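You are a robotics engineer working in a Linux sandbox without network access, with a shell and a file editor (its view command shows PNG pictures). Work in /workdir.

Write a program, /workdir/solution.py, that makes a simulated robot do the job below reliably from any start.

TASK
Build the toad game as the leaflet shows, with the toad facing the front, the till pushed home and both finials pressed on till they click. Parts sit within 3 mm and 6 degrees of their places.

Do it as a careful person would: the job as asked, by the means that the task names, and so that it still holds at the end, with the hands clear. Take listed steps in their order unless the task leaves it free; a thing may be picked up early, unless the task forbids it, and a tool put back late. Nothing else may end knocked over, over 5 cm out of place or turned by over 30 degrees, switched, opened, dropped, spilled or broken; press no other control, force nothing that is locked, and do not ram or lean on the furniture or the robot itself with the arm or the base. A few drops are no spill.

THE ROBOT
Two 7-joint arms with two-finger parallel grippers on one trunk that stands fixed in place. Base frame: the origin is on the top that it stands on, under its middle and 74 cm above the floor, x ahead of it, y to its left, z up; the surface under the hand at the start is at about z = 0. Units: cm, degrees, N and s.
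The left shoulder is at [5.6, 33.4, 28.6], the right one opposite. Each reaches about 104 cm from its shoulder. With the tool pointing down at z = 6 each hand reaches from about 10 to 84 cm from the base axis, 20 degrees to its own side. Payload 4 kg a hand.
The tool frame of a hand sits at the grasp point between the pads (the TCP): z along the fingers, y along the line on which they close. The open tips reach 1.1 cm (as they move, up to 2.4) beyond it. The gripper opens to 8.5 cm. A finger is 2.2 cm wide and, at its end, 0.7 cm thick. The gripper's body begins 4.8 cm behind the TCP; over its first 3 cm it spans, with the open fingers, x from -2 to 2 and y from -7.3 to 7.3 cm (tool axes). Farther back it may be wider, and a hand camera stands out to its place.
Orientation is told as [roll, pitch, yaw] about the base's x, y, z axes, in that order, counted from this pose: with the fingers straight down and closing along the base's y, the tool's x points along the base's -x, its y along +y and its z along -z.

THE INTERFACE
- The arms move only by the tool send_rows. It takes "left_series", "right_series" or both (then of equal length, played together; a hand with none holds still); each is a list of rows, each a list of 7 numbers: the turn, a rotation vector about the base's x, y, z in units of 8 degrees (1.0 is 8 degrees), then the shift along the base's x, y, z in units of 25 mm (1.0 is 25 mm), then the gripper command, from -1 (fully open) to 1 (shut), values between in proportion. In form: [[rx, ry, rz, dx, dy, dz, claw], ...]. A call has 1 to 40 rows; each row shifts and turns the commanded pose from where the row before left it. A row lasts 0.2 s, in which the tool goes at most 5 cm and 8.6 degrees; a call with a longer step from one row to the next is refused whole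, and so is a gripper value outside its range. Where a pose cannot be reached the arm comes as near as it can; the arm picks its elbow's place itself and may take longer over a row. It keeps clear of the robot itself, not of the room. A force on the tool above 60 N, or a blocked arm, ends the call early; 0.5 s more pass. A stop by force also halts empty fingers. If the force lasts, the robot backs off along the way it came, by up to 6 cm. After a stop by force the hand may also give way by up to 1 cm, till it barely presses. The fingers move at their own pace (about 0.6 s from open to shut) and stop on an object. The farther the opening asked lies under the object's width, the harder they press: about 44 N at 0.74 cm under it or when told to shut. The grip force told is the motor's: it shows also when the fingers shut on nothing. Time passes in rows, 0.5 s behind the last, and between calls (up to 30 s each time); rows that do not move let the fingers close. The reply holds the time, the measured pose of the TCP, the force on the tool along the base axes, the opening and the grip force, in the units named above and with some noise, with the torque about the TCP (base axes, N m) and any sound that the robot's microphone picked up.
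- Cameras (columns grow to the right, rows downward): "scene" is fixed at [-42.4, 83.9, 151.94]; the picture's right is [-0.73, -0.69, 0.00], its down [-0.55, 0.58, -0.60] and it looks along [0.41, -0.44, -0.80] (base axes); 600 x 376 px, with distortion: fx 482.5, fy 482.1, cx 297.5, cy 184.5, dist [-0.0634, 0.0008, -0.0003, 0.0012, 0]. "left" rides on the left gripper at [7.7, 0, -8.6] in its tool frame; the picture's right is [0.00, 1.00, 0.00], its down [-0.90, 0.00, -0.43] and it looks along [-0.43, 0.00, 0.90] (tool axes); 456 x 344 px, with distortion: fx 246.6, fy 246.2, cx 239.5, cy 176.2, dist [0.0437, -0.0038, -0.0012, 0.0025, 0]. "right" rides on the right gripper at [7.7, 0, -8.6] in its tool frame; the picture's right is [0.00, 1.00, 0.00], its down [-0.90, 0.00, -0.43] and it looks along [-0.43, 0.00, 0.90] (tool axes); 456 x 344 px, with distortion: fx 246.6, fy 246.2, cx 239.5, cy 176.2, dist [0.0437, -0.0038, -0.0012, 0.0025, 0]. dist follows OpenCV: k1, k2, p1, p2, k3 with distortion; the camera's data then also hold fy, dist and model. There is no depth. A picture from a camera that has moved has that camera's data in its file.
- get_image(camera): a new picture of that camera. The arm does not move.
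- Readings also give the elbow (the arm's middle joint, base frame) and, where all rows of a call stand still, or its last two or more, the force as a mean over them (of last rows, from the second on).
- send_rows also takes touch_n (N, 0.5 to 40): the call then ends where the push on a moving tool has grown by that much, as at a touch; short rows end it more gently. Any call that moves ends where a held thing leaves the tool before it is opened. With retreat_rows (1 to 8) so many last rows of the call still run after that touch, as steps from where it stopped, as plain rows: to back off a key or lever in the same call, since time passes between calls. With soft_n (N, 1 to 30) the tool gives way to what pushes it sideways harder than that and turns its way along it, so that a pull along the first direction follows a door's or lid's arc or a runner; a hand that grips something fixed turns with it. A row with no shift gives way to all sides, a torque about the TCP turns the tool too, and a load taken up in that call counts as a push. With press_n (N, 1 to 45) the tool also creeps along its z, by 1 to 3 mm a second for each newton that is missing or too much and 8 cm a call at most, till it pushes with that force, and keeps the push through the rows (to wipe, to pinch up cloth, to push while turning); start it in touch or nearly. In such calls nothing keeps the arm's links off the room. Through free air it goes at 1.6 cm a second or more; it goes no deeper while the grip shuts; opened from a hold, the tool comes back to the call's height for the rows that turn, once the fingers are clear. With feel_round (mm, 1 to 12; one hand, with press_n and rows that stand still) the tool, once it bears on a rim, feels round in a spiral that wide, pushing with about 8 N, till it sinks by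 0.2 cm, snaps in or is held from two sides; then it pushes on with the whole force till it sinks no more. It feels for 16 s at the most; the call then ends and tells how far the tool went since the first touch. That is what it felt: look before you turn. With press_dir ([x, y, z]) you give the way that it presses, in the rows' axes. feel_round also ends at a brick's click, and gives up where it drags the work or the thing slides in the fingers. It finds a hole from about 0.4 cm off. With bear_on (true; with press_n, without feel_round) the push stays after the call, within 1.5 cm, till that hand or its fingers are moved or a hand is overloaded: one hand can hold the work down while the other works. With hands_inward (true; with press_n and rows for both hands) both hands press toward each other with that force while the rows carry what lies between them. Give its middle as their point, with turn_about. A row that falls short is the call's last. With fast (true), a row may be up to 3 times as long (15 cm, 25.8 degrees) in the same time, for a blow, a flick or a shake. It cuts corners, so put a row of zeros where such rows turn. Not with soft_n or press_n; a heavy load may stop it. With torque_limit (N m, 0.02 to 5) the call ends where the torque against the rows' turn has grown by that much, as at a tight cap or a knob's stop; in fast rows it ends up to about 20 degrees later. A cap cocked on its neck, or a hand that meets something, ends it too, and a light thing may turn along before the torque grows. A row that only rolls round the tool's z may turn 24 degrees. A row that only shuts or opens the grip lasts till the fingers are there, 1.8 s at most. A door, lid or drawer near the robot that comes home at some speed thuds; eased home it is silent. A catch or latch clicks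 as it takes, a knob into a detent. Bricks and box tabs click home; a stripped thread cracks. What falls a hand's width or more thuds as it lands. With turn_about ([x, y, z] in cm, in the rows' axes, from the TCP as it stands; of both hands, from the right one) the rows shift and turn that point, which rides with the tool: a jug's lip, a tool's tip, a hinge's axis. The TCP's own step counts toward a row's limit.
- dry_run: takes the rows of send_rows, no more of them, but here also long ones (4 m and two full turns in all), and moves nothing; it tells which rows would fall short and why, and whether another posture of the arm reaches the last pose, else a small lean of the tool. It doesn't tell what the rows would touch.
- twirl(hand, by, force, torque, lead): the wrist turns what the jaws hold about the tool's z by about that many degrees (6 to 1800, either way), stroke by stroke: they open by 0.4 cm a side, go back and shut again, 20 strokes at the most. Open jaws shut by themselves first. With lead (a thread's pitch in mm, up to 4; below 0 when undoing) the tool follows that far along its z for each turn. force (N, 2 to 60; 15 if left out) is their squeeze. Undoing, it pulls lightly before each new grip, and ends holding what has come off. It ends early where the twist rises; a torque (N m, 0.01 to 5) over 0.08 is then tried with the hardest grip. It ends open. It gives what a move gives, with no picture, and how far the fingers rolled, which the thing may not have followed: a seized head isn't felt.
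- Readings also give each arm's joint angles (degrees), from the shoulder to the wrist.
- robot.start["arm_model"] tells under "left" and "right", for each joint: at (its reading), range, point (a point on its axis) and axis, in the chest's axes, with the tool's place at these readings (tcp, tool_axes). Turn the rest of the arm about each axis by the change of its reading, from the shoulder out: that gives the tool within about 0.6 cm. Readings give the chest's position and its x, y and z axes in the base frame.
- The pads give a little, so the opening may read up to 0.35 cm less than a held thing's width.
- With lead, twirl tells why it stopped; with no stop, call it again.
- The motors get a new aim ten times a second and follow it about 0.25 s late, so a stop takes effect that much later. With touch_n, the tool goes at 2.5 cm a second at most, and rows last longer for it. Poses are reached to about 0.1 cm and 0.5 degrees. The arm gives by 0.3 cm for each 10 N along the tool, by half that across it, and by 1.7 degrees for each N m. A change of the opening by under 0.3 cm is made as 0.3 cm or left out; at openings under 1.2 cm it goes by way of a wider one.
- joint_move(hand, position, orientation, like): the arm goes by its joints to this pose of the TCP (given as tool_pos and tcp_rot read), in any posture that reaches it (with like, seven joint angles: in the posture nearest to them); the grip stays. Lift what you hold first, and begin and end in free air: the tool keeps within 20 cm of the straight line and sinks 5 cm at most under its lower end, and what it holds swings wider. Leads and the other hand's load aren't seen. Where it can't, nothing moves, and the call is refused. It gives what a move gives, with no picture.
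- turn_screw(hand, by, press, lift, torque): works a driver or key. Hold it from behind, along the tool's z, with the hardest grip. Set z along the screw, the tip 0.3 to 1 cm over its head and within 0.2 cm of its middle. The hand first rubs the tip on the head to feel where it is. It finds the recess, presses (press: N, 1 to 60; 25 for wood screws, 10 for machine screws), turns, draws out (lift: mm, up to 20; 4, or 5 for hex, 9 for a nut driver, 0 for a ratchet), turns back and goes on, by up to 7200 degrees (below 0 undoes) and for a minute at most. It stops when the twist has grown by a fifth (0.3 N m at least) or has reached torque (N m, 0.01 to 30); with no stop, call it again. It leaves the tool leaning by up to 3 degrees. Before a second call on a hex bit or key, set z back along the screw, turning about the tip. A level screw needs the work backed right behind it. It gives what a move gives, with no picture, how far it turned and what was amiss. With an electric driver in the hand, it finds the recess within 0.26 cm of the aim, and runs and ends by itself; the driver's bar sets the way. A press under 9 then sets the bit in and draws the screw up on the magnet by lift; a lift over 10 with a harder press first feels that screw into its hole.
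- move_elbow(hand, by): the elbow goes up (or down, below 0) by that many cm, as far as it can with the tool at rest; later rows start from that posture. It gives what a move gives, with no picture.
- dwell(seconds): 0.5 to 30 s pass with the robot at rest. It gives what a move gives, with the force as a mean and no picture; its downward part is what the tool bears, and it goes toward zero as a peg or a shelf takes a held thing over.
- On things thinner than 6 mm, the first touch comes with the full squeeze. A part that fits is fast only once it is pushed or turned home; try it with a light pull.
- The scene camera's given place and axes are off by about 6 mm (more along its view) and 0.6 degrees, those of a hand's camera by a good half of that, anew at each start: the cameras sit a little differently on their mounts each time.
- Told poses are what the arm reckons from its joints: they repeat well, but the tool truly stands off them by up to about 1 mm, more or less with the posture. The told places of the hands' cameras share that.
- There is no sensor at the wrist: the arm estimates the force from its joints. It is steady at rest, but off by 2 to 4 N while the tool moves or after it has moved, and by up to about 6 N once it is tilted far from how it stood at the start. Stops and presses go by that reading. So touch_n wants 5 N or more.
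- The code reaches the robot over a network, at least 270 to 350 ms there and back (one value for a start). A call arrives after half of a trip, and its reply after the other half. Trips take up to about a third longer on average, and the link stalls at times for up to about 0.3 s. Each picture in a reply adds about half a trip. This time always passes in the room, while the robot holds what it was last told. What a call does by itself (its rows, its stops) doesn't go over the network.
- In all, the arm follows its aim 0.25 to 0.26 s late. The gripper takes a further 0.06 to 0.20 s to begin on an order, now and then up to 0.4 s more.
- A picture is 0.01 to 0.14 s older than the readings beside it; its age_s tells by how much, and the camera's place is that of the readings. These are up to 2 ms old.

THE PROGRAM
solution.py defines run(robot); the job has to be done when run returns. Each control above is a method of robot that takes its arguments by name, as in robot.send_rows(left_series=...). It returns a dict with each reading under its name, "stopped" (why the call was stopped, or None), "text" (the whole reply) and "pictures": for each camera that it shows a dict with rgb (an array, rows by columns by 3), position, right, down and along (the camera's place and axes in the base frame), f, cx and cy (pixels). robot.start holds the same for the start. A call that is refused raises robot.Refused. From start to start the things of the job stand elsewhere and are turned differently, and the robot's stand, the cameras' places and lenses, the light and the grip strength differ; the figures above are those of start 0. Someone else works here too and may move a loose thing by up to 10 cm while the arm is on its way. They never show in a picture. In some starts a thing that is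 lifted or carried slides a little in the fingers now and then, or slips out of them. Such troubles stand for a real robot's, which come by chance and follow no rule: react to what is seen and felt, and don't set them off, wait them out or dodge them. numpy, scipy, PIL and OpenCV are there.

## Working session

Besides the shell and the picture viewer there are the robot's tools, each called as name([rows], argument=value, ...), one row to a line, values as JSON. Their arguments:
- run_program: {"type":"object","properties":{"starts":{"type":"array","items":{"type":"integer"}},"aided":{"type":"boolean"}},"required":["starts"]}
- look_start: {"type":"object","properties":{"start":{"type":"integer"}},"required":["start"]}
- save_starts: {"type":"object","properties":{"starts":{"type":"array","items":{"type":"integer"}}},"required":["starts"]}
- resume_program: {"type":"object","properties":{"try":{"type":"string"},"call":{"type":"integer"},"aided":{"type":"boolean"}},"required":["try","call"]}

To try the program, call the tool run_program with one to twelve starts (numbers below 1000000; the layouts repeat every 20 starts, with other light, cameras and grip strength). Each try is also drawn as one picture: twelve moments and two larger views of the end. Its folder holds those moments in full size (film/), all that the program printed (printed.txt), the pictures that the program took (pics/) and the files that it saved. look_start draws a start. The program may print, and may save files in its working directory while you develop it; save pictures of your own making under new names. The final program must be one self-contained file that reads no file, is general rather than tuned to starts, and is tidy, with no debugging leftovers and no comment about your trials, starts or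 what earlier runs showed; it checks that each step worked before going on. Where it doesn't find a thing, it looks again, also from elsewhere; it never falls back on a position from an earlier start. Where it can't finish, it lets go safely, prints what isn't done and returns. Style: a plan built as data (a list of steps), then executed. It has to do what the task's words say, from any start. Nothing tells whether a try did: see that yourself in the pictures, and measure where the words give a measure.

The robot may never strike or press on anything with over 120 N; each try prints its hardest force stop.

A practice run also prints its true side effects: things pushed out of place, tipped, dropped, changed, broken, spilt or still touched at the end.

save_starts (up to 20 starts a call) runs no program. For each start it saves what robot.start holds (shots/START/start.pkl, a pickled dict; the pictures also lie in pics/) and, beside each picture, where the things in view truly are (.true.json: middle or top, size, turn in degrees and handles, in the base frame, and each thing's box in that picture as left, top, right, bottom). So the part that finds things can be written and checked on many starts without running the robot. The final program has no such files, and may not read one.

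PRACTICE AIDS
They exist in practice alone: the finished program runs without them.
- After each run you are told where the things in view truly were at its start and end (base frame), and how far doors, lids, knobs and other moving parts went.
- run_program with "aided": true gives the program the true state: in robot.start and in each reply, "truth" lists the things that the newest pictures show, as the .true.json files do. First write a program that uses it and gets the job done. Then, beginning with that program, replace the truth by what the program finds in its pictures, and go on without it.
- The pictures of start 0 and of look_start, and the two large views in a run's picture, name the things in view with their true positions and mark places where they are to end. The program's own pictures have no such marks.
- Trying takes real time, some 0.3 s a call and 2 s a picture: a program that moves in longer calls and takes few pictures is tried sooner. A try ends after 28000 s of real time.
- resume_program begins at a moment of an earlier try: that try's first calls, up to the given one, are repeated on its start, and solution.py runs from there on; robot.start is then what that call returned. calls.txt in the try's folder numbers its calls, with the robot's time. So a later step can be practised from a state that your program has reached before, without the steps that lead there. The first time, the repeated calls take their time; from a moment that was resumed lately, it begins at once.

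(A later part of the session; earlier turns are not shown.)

run_program(starts=[140,141,142,143,144,145,146,147,148,149,150,151])

```text
start 140: the program ran to its end; ended at 1061 s after 505 calls; force stops 0; side effects: none; picture: runs/023_start140/film.png
truly, at the start (base frame, cm): toad game cabinet middle [30.1, 14.0, 7.9], turned 175.0 degrees; back wall middle [34.0, 44.5, 5.0], turned 0.0 degrees; side wall middle [34.0, 39.0, 4.6], turned 0.0 degrees; side wall middle [34.0, 33.5, 4.6], turned 0.0 degrees; brass toad middle [35.9, -7.6, 3.5], turned 39.0 degrees; brass mill middle [42.5, -6.0, 1.9], turned -90.0 degrees; brass bridge middle [36.7, -13.2, 2.7], turned 0.0 degrees; brass bridge middle [36.7, -18.4, 2.7], turned 0.0 degrees; score till middle [26.4, -11.4, 2.3], turned 179.0 degrees; brass finial middle [43.0, -14.5, 2.4], turned -90.0 degrees; brass finial middle [43.0, -19.0, 2.4], turned -90.0 degrees; toad game leaflet middle [58.9, -12.5, 13.3], turned -88.0 degrees; brass parts board middle [34.5, -12.0, 1.0], turned -90.0 degrees; wall board rack middle [34.0, 39.0, 1.1], turned -90.0 degrees
truly, at the end (base frame, cm): toad game cabinet middle [30.2, 14.0, 7.9], turned 175.0 degrees; back wall middle [29.6, 6.2, 11.2], turned -5.0 degrees; side wall middle [20.3, 14.8, 10.8], turned -95.0 degrees; side wall middle [40.1, 13.2, 10.8], turned -95.0 degrees; brass toad middle [29.9, 11.6, 9.1], turned 175.0 degrees; brass mill middle [30.5, 18.6, 8.8], turned -5.0 degrees; brass bridge middle [36.5, 17.7, 8.3], turned 175.0 degrees; brass bridge middle [24.5, 18.7, 8.3], turned 175.0 degrees; score till middle [30.8, 21.3, 2.9], turned 175.0 degrees; brass finial middle [39.4, 5.3, 16.6], turned -163.0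 degrees; brass finial middle [19.6, 7.0, 16.6], turned 142.0 degrees; wall board rack middle [34.0, 39.2, 1.1], turned -90.0 degrees
toad: the toad slipped out of the fingers
toad: the toad slipped out of the fingers
left bridge: the fingers didn't get hold of the bridge
right finial: the finial slipped out of the fingers
The toad game is built.

start 141: the program ran to its end; ended at 767 s after 396 calls; force stops 0; side effects: none; picture: runs/023_start141/film.png
truly, at the start (base frame, cm): toad game cabinet middle [37.2, 11.1, 7.9], turned 4.0 degrees; back wall middle [34.0, 39.5, 5.0], turned 0.0 degrees; side wall middle [34.0, 34.0, 4.6], turned 0.0 degrees; side wall middle [34.0, 28.5, 4.6], turned 0.0 degrees; brass toad middle [36.6, -10.9, 3.5], turned -86.0 degrees; brass mill middle [43.0, -10.5, 1.9], turned -86.0 degrees; brass bridge middle [37.7, -18.1, 2.7], turned 4.0 degrees; brass bridge middle [38.1, -23.3, 2.7], turned 4.0 degrees; score till middle [29.0, -17.5, 2.3], turned -86.0 degrees; brass finial middle [44.1, -18.9, 2.4], turned -86.0 degrees; brass finial middle [44.4, -23.4, 2.4], turned -86.0 degrees; toad game leaflet middle [60.9, -22.7, 13.3], turned -90.0 degrees; brass parts board middle [35.5, -17.0, 1.0], turned -86.0 degrees; wall board rack middle [34.0, 34.0, 1.1], turned -90.0 degrees
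truly, at the end (base frame, cm): toad game cabinet middle [37.2, 11.1, 7.9], turned 3.0 degrees; back wall middle [36.8, 19.1, 11.2], turned 3.0 degrees; side wall middle [47.1, 11.8, 10.8], turned 93.0 degrees; side wall middle [27.3, 10.6, 10.8], turned 93.0 degrees; brass toad middle [37.1, 13.6, 9.1], turned 3.0 degrees; brass mill middle [37.4, 6.6, 8.8], turned -176.0 degrees; brass bridge middle [31.5, 6.6, 8.3], turned -177.0 degrees; brass bridge middle [43.4, 7.4, 8.3], turned 3.0 degrees; score till middle [37.6, 3.8, 2.9], turned 3.0 degrees; brass finial middle [46.6, 19.6, 16.6], turned 163.0 degrees; brass finial middle [26.8, 18.4, 16.6], turned -145.0 degrees; wall board rack middle [34.0, 34.1, 1.1], turned -90.0 degrees
The toad game is built.

start 142: the program ran to its end; ended at 844 s after 433 calls; force stops 0; side effects: none; picture: runs/023_start142/film.png
truly, at the start (base frame, cm): toad game cabinet middle [24.7, 15.4, 7.9], turned -174.0 degrees; back wall middle [29.0, 44.5, 5.0], turned 0.0 degrees; side wall middle [29.0, 39.0, 4.6], turned 0.0 degrees; side wall middle [29.0, 33.5, 4.6], turned 0.0 degrees; brass toad middle [30.9, -6.3, 3.5], turned -92.0 degrees; brass mill middle [37.3, -6.5, 1.9], turned -92.0 degrees; brass bridge middle [31.3, -13.5, 2.7], turned -2.0 degrees; brass bridge middle [32.0, -20.1, 2.7], turned 42.0 degrees; score till middle [22.7, -12.1, 2.3], turned -92.0 degrees; brass finial middle [37.4, -12.4, 1.9], turned 163.0 degrees; brass finial middle [37.5, -19.5, 2.4], turned -92.0 degrees; toad game leaflet middle [57.1, -19.0, 13.3], turned -88.0 degrees; brass parts board middle [29.2, -12.3, 1.0], turned -92.0 degrees; wall board rack middle [29.0, 39.0, 1.1], turned -90.0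 degrees
truly, at the end (base frame, cm): toad game cabinet middle [24.7, 15.4, 7.9], turned -174.0 degrees; back wall middle [25.5, 7.5, 11.2], turned 6.0 degrees; side wall middle [34.6, 16.3, 10.8], turned -84.0 degrees; side wall middle [14.9, 14.4, 10.8], turned -84.0 degrees; brass toad middle [24.9, 13.0, 9.1], turned -174.0 degrees; brass mill middle [24.2, 19.9, 8.8], turned -175.0 degrees; brass bridge middle [30.2, 20.2, 8.3], turned -174.0 degrees; brass bridge middle [18.2, 19.0, 8.3], turned 6.0 degrees; score till middle [24.1, 22.6, 2.9], turned -174.0 degrees; brass finial middle [15.6, 6.5, 16.6], turned -139.0 degrees; brass finial middle [35.3, 8.5, 16.6], turned -175.0 degrees; wall board rack middle [29.0, 39.0, 1.1], turned -90.0 degrees
The toad game is built.

start 143: the program ran to its end; ended at 883 s after 446 calls; force stops 0; side effects: none; picture: runs/023_start143/film.png
truly, at the start (base frame, cm): toad game cabinet middle [37.0, 8.6, 7.9], turned -15.0 degrees; back wall middle [34.0, 39.5, 5.0], turned 0.0 degrees; side wall middle [34.0, 34.0, 4.6], turned 0.0 degrees; side wall middle [34.0, 28.5, 4.6], turned 0.0 degrees; brass toad middle [36.1, -11.0, 3.5], turned -90.0 degrees; brass mill middle [42.5, -11.0, 1.9], turned -90.0 degrees; brass bridge middle [36.7, -18.2, 2.7], turned 0.0 degrees; brass bridge middle [35.2, -25.5, 2.7], turned -10.0 degrees; score till middle [25.9, -15.6, 2.3], turned 102.0 degrees; brass finial middle [41.8, -18.1, 1.9], turned -98.0 degrees; brass finial middle [43.0, -24.0, 2.4], turned -90.0 degrees; toad game leaflet middle [59.9, -27.3, 13.3], turned -90.0 degrees; wall board rack middle [34.0, 34.0, 1.1], turned -90.0 degrees; brass parts board middle [34.5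, -17.0, 1.0], turned -90.0 degrees
truly, at the end (base frame, cm): toad game cabinet middle [37.0, 8.6, 7.9], turned -15.0 degrees; back wall middle [39.1, 16.2, 11.2], turned -15.0 degrees; side wall middle [46.5, 6.0, 10.8], turned 75.0 degrees; side wall middle [27.4, 11.3, 10.8], turned 74.0 degrees; brass toad middle [37.7, 11.0, 9.1], turned -16.0 degrees; brass mill middle [35.7, 4.2, 8.8], turned 165.0 degrees; brass bridge middle [30.1, 6.2, 8.3], turned -16.0 degrees; brass bridge middle [41.6, 3.0, 8.3], turned -16.0 degrees; score till middle [35.1, 1.6, 2.9], turned -15.0 degrees; brass finial middle [48.6, 13.6, 16.6], turned 148.0 degrees; brass finial middle [29.5, 18.9, 16.6], turned 152.0 degrees; wall board rack middle [34.0, 34.0, 1.1], turned -90.0 degrees; toad game leaflet middle [59.9, -27.3, 13.3], turned -90.0 degrees
left finial: the fingers didn't get hold of the finial
The toad game is built.

start 144: the program ran to its end; ended at 793 s after 403 calls; force stops 0; side effects: none; picture: runs/023_start144/film.png
truly, at the start (base frame, cm): toad game cabinet middle [29.3, 4.8, 7.9], turned 173.0 degrees; back wall middle [34.0, 34.5, 5.0], turned 0.0 degrees; side wall middle [34.0, 29.0, 4.6], turned 0.0 degrees; side wall middle [34.0, 23.5, 4.6], turned 0.0 degrees; brass toad middle [36.9, -15.6, 3.5], turned -89.0 degrees; brass mill middle [43.3, -15.4, 1.9], turned -89.0 degrees; brass bridge middle [37.7, -22.8, 2.7], turned 1.0 degrees; brass bridge middle [37.8, -28.0, 2.7], turned 1.0 degrees; score till middle [29.0, -21.8, 2.3], turned -89.0 degrees; brass finial middle [44.0, -23.9, 2.4], turned -89.0 degrees; brass finial middle [44.1, -28.4, 2.4], turned -89.0 degrees; toad game leaflet middle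 [59.6, -22.7, 13.3], turned -91.0 degrees; brass parts board middle [35.5, -21.6, 1.0], turned -89.0 degrees
truly, at the end (base frame, cm): toad game cabinet middle [29.3, 4.8, 7.9], turned 173.0 degrees; back wall middle [28.2, -3.1, 11.2], turned 173.0 degrees; side wall middle [19.5, 6.0, 10.8], turned -97.0 degrees; side wall middle [39.2, 3.5, 10.8], turned -97.0 degrees; brass toad middle [29.0, 2.4, 9.1], turned 173.0 degrees; brass mill middle [29.8, 9.3, 8.8], turned -6.0 degrees; brass bridge middle [35.8, 8.2, 8.3], turned 172.0 degrees; brass bridge middle [23.9, 9.7, 8.3], turned -7.0 degrees; brass finial middle [18.5, -1.8, 16.6], turned 60.0 degrees; wall board rack middle [34.0, 29.1, 1.1], turned -90.0 degrees
The toad game is built.

start 145: the program ran to its end; ended at 970 s after 482 calls; force stops 0; side effects: none; picture: runs/023_start145/film.png
truly, at the start (base frame, cm): toad game cabinet middle [30.9, 6.6, 7.9], turned -166.0 degrees; back wall middle [29.0, 39.5, 5.0], turned 0.0 degrees; side wall middle [29.0, 34.0, 4.6], turned 0.0 degrees; side wall middle [29.0, 28.5, 4.6], turned 0.0 degrees; brass toad middle [31.4, -12.9, 3.5], turned -81.0 degrees; brass mill middle [37.5, -11.0, 1.9], turned -90.0 degrees; brass bridge middle [33.5, -18.5, 2.7], turned -121.0 degrees; brass bridge middle [31.7, -23.4, 2.7], turned 0.0 degrees; score till middle [23.0, -17.0, 2.3], turned -90.0 degrees; brass finial middle [38.0, -19.5, 2.4], turned -90.0 degrees; brass finial middle [38.0, -24.0, 2.4], turned -90.0 degrees; toad game leaflet middle [55.7, -22.8, 13.3], turned -89.0 degrees; brass parts board middle [29.5, -17.0, 1.0], turned -90.0 degrees; wall board rack middle [29.0, 34.0, 1.1], turned -90.0 degrees
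truly, at the end (base frame, cm): toad game cabinet middle [30.9, 6.6, 7.9], turned -166.0 degrees; back wall middle [32.8, -1.1, 11.2], turned 14.0 degrees; side wall middle [21.4, 4.1, 10.8], turned -76.0 degrees; side wall middle [40.5, 9.0, 10.8], turned -76.0 degrees; brass toad middle [31.5, 4.3, 9.1], turned -166.0 degrees; brass mill middle [29.8, 11.1, 8.8], turned -166.0 degrees; brass bridge middle [35.6, 12.1, 8.3], turned -166.0 degrees; brass bridge middle [24.1, 9.2, 8.3], turned -166.0 degrees; score till middle [29.1, 13.7, 2.9], turned -166.0 degrees; brass finial middle [42.4, 1.4, 16.6], turned 170.0 degrees; wall board rack middle [29.0, 34.0, 1.1], turned -90.0 degrees; toad game leaflet middle [55.7, -22.8, 13.3], turned -89.0 degrees
back wall: the back wall slipped out of the fingers
The toad game is built.

start 146: the program ran to its end; ended at 811 s after 428 calls; force stops 0; side effects: none; picture: runs/023_start146/film.png
truly, at the start (base frame, cm): toad game cabinet middle [32.1, 9.0, 7.9], turned 178.0 degrees; back wall middle [34.0, 34.5, 5.0], turned 0.0 degrees; side wall middle [34.0, 29.0, 4.6], turned 0.0 degrees; side wall middle [34.0, 23.5, 4.6], turned 0.0 degrees; brass toad middle [37.7, -16.8, 3.5], turned -95.0 degrees; brass mill middle [44.1, -17.4, 1.9], turned -95.0 degrees; brass bridge middle [37.7, -24.0, 2.7], turned -5.0 degrees; brass bridge middle [36.9, -27.0, 2.7], turned -175.0 degrees; score till middle [29.1, -22.0, 2.3], turned -95.0 degrees; brass finial middle [43.8, -25.9, 2.4], turned -95.0 degrees; brass finial middle [43.4, -30.4, 2.4], turned -95.0 degrees; toad game leaflet middle [61.3, -24.8, 13.3], turned -91.0 degrees; wall board rack middle [34.0, 29.0, 1.1], turned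 -90.0 degrees; brass parts board middle [35.6, -22.6, 1.0], turned -95.0 degrees
truly, at the end (base frame, cm): toad game cabinet middle [31.9, 6.0, 7.9], turned 178.0 degrees; back wall middle [31.7, -1.8, 11.2], turned -2.0 degrees; side wall middle [22.1, 6.4, 10.8], turned -92.0 degrees; side wall middle [41.7, 5.8, 10.8], turned -92.0 degrees; brass toad middle [31.8, 3.7, 9.1], turned 178.0 degrees; brass mill middle [32.0, 10.7, 8.8], turned -2.0 degrees; brass bridge middle [38.0, 10.1, 8.3], turned 178.0 degrees; brass bridge middle [26.1, 10.5, 8.3], turned 178.0 degrees; brass finial middle [41.5, -2.2, 16.6], turned -161.0 degrees; wall board rack middle [34.0, 29.0, 1.1], turned -90.0 degrees; brass parts board middle [35.6, -22.6, 1.0], turned -95.0 degrees
The toad game is built.

start 147: the program ran to its end; ended at 849 s after 427 calls; force stops 0; side effects: none; picture: runs/023_start147/film.png
truly, at the start (base frame, cm): toad game cabinet middle [33.1, 4.7, 7.9], turned -153.0 degrees; back wall middle [34.0, 34.5, 5.0], turned 0.0 degrees; side wall middle [34.0, 29.0, 4.6], turned 0.0 degrees; side wall middle [34.0, 23.5, 4.6], turned 0.0 degrees; brass toad middle [36.1, -16.0, 3.5], turned -90.0 degrees; brass mill middle [42.5, -16.0, 1.9], turned -90.0 degrees; brass bridge middle [29.4, -30.1, 2.7], turned 176.0 degrees; brass bridge middle [36.5, -22.6, 2.7], turned -130.0 degrees; score till middle [28.0, -22.0, 2.3], turned -90.0 degrees; brass finial middle [43.8, -21.4, 1.9], turned 26.0 degrees; brass finial middle [43.0, -29.0, 2.4], turned -90.0 degrees; brass parts board middle [34.5, -22.0, 1.0], turned -90.0 degrees; toad game leaflet middle [60.9, -30.2, 13.3], turned -86.0 degrees; wall board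 rack middle [34.0, 29.0, 1.1], turned -90.0 degrees
truly, at the end (base frame, cm): toad game cabinet middle [33.1, 4.6, 7.9], turned -153.0 degrees; back wall middle [36.8, -2.4, 11.2], turned 27.0 degrees; side wall middle [24.4, 0.1, 10.8], turned -63.0 degrees; side wall middle [42.0, 9.1, 10.8], turned -63.0 degrees; brass toad middle [34.3, 2.5, 9.1], turned -153.0 degrees; brass mill middle [31.0, 8.7, 8.8], turned -153.0 degrees; brass bridge middle [25.9, 5.7, 8.3], turned -153.0 degrees; brass bridge middle [36.6, 11.2, 8.3], turned -153.0 degrees; score till middle [29.8, 11.2, 2.9], turned -153.0 degrees; brass finial middle [45.6, 2.1, 16.6], turned -2.0 degrees; wall board rack middle [34.0, 29.0, 1.1], turned -90.0 degrees; toad game leaflet middle [60.9, -30.2, 13.3], turned -86.0 degrees
The toad game is built.

start 148: the program ran to its end; ended at 778 s after 403 calls; force stops 0; side effects: none; picture: runs/023_start148/film.png
truly, at the start (base frame, cm): toad game cabinet middle [31.3, 6.6, 7.9], turned -93.0 degrees; back wall middle [34.0, 34.5, 5.0], turned 0.0 degrees; side wall middle [34.0, 29.0, 4.6], turned 0.0 degrees; side wall middle [34.0, 23.5, 4.6], turned 0.0 degrees; brass toad middle [35.4, -16.9, 3.5], turned -91.0 degrees; brass mill middle [41.8, -17.0, 1.9], turned -91.0 degrees; brass bridge middle [35.9, -24.1, 2.7], turned -1.0 degrees; brass bridge middle [35.8, -29.3, 2.7], turned -1.0 degrees; score till middle [27.2, -22.7, 2.3], turned -91.0 degrees; brass finial middle [42.2, -25.5, 2.4], turned -91.0 degrees; brass finial middle [42.1, -30.0, 2.4], turned -91.0 degrees; toad game leaflet middle [60.2, -30.5, 13.3], turned -95.0 degrees; wall board rack middle [34.0, 29.0, 1.1], turned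 -90.0 degrees; brass parts board middle [33.7, -22.8, 1.0], turned -91.0 degrees
truly, at the end (base frame, cm): toad game cabinet middle [31.3, 6.6, 7.9], turned -93.0 degrees; back wall middle [39.1, 6.2, 11.2], turned 87.0 degrees; side wall middle [30.8, -3.2, 10.8], turned -3.0 degrees; side wall middle [31.9, 16.5, 10.8], turned -3.0 degrees; brass toad middle [33.7, 6.5, 9.1], turned -93.0 degrees; brass mill middle [26.7, 6.9, 8.8], turned 86.0 degrees; brass bridge middle [27.4, 12.9, 8.3], turned -93.0 degrees; brass bridge middle [26.7, 0.9, 8.3], turned 86.0 degrees; score till middle [24.0, 7.1, 2.9], turned -93.0 degrees; brass finial middle [39.7, 16.0, 16.6], turned -4.0 degrees; brass finial middle [38.6, -3.7, 16.6], turned -179.0 degrees; wall board rack middle [34.0, 28.9, 1.1], turned -90.0 degrees; toad game leaflet middle [60.2, -30.5, 13.3], turned -95.0 degrees; brass parts board middle [33.7, -22.8, 1.0], turned -91.0 degrees
The toad game is built.

start 149: the program ran to its end; ended at 1255 s after 592 calls; force stops 0; side effects: none; picture: runs/023_start149/film.png
truly, at the start (base frame, cm): toad game cabinet middle [31.9, 0.4, 7.9], turned 5.0 degrees; back wall middle [29.0, 34.5, 5.0], turned 0.0 degrees; side wall middle [29.0, 29.0, 4.6], turned 0.0 degrees; side wall middle [29.0, 23.5, 4.6], turned 0.0 degrees; brass toad middle [31.1, -16.0, 3.5], turned -90.0 degrees; brass mill middle [37.5, -16.0, 1.9], turned -90.0 degrees; brass bridge middle [33.4, -23.2, 2.7], turned 108.0 degrees; brass bridge middle [31.7, -28.4, 2.7], turned 0.0 degrees; score till middle [23.0, -22.0, 2.3], turned -90.0 degrees; brass finial middle [37.5, -26.5, 1.9], turned -159.0 degrees; brass finial middle [37.7, -30.6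, 2.0], turned 55.0 degrees; toad game leaflet middle [56.3, -22.2, 13.3], turned -89.0 degrees; brass parts board middle [29.5, -22.0, 1.0], turned -90.0 degrees
truly, at the end (base frame, cm): toad game cabinet middle [31.9, 0.5, 7.9], turned 4.0 degrees; back wall middle [31.4, 8.3, 11.2], turned 4.0 degrees; side wall middle [41.7, 1.3, 10.8], turned 94.0 degrees; side wall middle [22.1, -0.3, 10.8], turned 95.0 degrees; brass toad middle [31.7, 2.9, 9.1], turned 5.0 degrees; brass mill middle [32.4, -4.1, 8.8], turned -176.0 degrees; brass bridge middle [26.3, -4.1, 8.3], turned -176.0 degrees; brass bridge middle [38.3, -3.2, 8.3], turned 5.0 degrees; score till middle [32.5, -6.8, 2.9], turned 4.0 degrees; brass finial middle [21.4, 7.6, 16.6], turned 33.0 degrees; brass finial middle [41.2, 9.1, 16.6], turned -160.0 degrees; wall board rack middle [28.9, 28.9, 1.1], turned -89.0 degrees
right wall: the side wall slipped out of the fingers
left finial: the finial slipped out of the fingers
left finial: the finial slipped out of the fingers
The toad game is built.

start 150: the program ran to its end; ended at 851 s after 434 calls; force stops 0; side effects: none; picture: runs/023_start150/film.png
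truly, at the start (base frame, cm): toad game cabinet middle [31.1, -0.6, 7.9], turned 174.0 degrees; back wall middle [34.0, 29.5, 5.0], turned 0.0 degrees; side wall middle [34.0, 24.0, 4.6], turned 0.0 degrees; side wall middle [34.0, 18.5, 4.6], turned 0.0 degrees; brass toad middle [35.4, -22.6, 3.5], turned -82.0 degrees; brass mill middle [41.8, -21.7, 1.9], turned -82.0 degrees; brass bridge middle [37.0, -29.6, 2.7], turned 8.0 degrees; brass bridge middle [37.7, -34.8, 2.7], turned 8.0 degrees; score till middle [28.2, -29.6, 2.3], turned -82.0 degrees; brass finial middle [43.4, -30.1, 2.4], turned -82.0 degrees; brass finial middle [44.0, -34.5, 2.4], turned -82.0 degrees; toad game leaflet middle [60.7, -28.8, 13.3], turned -91.0 degrees; brass parts board middle [34.7, -28.7, 1.0], turned -82.0 degrees
truly, at the end (base frame, cm): toad game cabinet middle [31.1, -0.6, 7.9], turned 174.0 degrees; back wall middle [30.3, -8.5, 11.2], turned 174.0 degrees; side wall middle [21.3, 0.4, 10.8], turned -96.0 degrees; side wall middle [41.0, -1.7, 10.8], turned -96.0 degrees; brass toad middle [30.9, -3.0, 9.1], turned 174.0 degrees; brass mill middle [31.6, 3.9, 8.8], turned -7.0 degrees; brass bridge middle [37.5, 2.9, 8.3], turned -6.0 degrees; brass bridge middle [25.6, 4.1, 8.3], turned 174.0 degrees; brass finial middle [20.5, -7.4, 16.6], turned 97.0 degrees; brass parts board middle [34.7, -28.7, 1.0], turned -82.0 degrees; toad game leaflet middle [60.7, -28.8, 13.3], turned -91.0 degrees; wall board rack middle [34.0, 23.9, 1.1], turned -90.0 degrees
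The toad game is built.

start 151: the program ran to its end; ended at 845 s after 418 calls; force stops 0; side effects: none; picture: runs/023_start151/film.png
truly, at the start (base frame, cm): toad game cabinet middle [36.5, -0.8, 7.9], turned 95.0 degrees; back wall middle [34.0, 29.5, 5.0], turned 0.0 degrees; side wall middle [34.0, 24.0, 4.6], turned 0.0 degrees; side wall middle [34.0, 18.5, 4.6], turned 0.0 degrees; brass toad middle [37.4, -20.7, 3.5], turned -91.0 degrees; brass mill middle [43.8, -20.7, 1.9], turned -91.0 degrees; brass bridge middle [37.9, -27.9, 2.7], turned -1.0 degrees; brass bridge middle [37.8, -33.1, 2.7], turned -1.0 degrees; score till middle [29.2, -26.6, 2.3], turned -91.0 degrees; brass finial middle [44.2, -29.3, 2.4], turned -91.0 degrees; brass finial middle [44.1, -33.8, 2.4], turned -91.0 degrees; toad game leaflet middle [61.1, -26.3, 13.3], turned -90.0 degrees; brass parts board middle [35.7, -26.7, 1.0], turned -91.0 degrees; wall board rack middle [34.0, 24.0, 1.1], turned -90.0 degrees
truly, at the end (base frame, cm): toad game cabinet middle [35.4, -0.9, 7.9], turned 95.0 degrees; back wall middle [27.6, -1.6, 11.2], turned 95.0 degrees; side wall middle [34.7, 8.9, 10.8], turned -175.0 degrees; side wall middle [36.4, -10.8, 10.8], turned -175.0 degrees; brass toad middle [33.1, -1.1, 9.1], turned 95.0 degrees; brass mill middle [40.1, -0.5, 8.8], turned 95.0 degrees; brass bridge middle [40.2, -6.5, 8.3], turned -85.0 degrees; brass bridge middle [39.2, 5.3, 8.3], turned -85.0 degrees; score till middle [42.7, -0.3, 2.9], turned 95.0 degrees; brass finial middle [26.7, 8.2, 16.6], turned 4.0 degrees; brass finial middle [28.4, -11.5, 16.6], turned 121.0 degrees; brass parts board middle [35.7, -26.7, 1.0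], turned -91.0 degrees; wall board rack middle [34.0, 24.0, 1.1], turned -90.0 degrees
The toad game is built.
```

```bash
cd /workdir; ls; ls runs | tail -30; for s in 144 145 146 147 150; do echo $s; ls runs/023_start$s/ ; ls runs/023_start$s/pics | tail -8; done; cmp solution.py tmp/final_023.py && echo same
```

```text
build.py
cases.py
chk.py
dev.py
e1.py
e2.py
e3.py
e4.py
ed.py
ex1.py
exp_small.py
geo.py
lg.sh
lib0.py
lib1.py
lib2.py
m1.py
m2.py
m3.py
m4.py
m5.py
m6.py
m7.py
m8.py
m9.py
mk.py
pics
runs
shots
solution.py
src
src_014
src_016
src_017
src_018
src_018pre
src_019
src_021
src_022
src_023
start0
t1.py
t10.py
t11.py
t12.py
t13.py
t14.py
t15.py
t16.py
t17.py
t18.py
t19.py
t2.py
t20.py
t21.py
t22.py
t23.py
t24.py
t25.py
t26.py
t27.py
t3.py
t30.py
t31.py
t32.py
t33.py
t34.py
t35.py
t36.py
t37.py
t38.py
t39.py
t4.py
t40.py
t41.py
t42.py
t43.py
t44.py
t45.py
t5.py
t50.py
t51.py
t52.py
t53.py
t6.py
t60.py
t61.py
t62.py
t63.py
t64.py
t7.py
t70.py
t71.py
t72.py
t73.py
t74.py
t75.py
t76.py
t77.py
t78.py
t8.py
t80.py
t81.py
t82.py
t83.py
t84.py
t85.py
t86.py
t87.py
t88.py
t89.py
t9.py
t90.py
t91.py
t92.py
t93.py
t94.py
t95.py
t96.py
t_kin.py
tmp
viz.py
019_start115
019_start117
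019_start118
019_start119
020_start118
021_start118
022_start120
022_start122
022_start123
022_start126
022_start129
022_start131
022_start132
022_start134
022_start135
022_start137
022_start138
022_start139
023_start140
023_start141
023_start142
023_start143
023_start144
023_start145
023_start146
023_start147
023_start148
023_start149
023_start150
023_start151
144
calls.txt
film
film.png
pics
printed.txt
solution.py
431_right.json
431_right.png
437_right.json
437_right.png
446_right.json
446_right.png
448_right.json
448_right.png
145
calls.txt
film
film.png
pics
printed.txt
solution.py
511_right.json
511_right.png
517_right.json
517_right.png
525_right.json
525_right.png
527_right.json
527_right.png
146
calls.txt
film
film.png
pics
printed.txt
solution.py
455_right.json
455_right.png
461_right.json
461_right.png
469_right.json
469_right.png
471_right.json
471_right.png
147
calls.txt
film
film.png
pics
printed.txt
solution.py
455_right.json
455_right.png
461_right.json
461_right.png
469_right.json
469_right.png
471_right.json
471_right.png
150
calls.txt
film
film.png
pics
printed.txt
solution.py
462_right.json
462_right.png
468_right.json
468_right.png
476_right.json
476_right.png
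478_right.json
478_right.png
same
```

```bash
cd /workdir; cat > t97.py <<'E'
import sys,glob
from PIL import Image, ImageDraw
run=sys.argv[1]; ss=sys.argv[2:]
rows=[]
for s in ss:
    fs=sorted(glob.glob(f'runs/{run}_start{s}/pics/*.png'))[-2:]
    ims=[Image.open(f).convert('RGB').resize((912,688),Image.LANCZOS) for f in fs]
    for im,f in zip(ims,fs): ImageDraw.Draw(im).text((5,5),f,fill=(255,0,0))
    W=Image.new('RGB',(1824,688))
    for i,im in enumerate(ims): W.paste(im,(912*i,0))
    W.save(f'tmp/rev_{s}.png')
E
python t97.py 023 144 145 146 147 150; for s in 144 145 146 147 150; do tail -6 runs/023_start$s/printed.txt; ls runs/023_start$s/film; done
```

```text
The toad game is built.
00_0s.png
01_31s.png
02_79s.png
03_120s.png
04_153s.png
05_193s.png
06_258s.png
07_324s.png
08_412s.png
09_514s.png
10_669s.png
11_793s.png
back wall: the back wall slipped out of the fingers
The toad game is built.
00_0s.png
01_38s.png
02_90s.png
03_136s.png
04_173s.png
05_229s.png
06_325s.png
07_414s.png
08_513s.png
09_635s.png
10_871s.png
11_970s.png
The toad game is built.
00_0s.png
01_45s.png
02_76s.png
03_126s.png
04_163s.png
05_204s.png
06_273s.png
07_343s.png
08_428s.png
09_532s.png
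10_657s.png
11_811s.png
The toad game is built.
00_0s.png
01_38s.png
02_74s.png
03_134s.png
04_172s.png
05_215s.png
06_268s.png
07_335s.png
08_421s.png
09_583s.png
10_716s.png
11_849s.png
The toad game is built.
00_0s.png
01_32s.png
02_80s.png
03_135s.png
04_173s.png
05_218s.png
06_275s.png
07_344s.png
08_439s.png
09_571s.png
10_709s.png
11_851s.png
```

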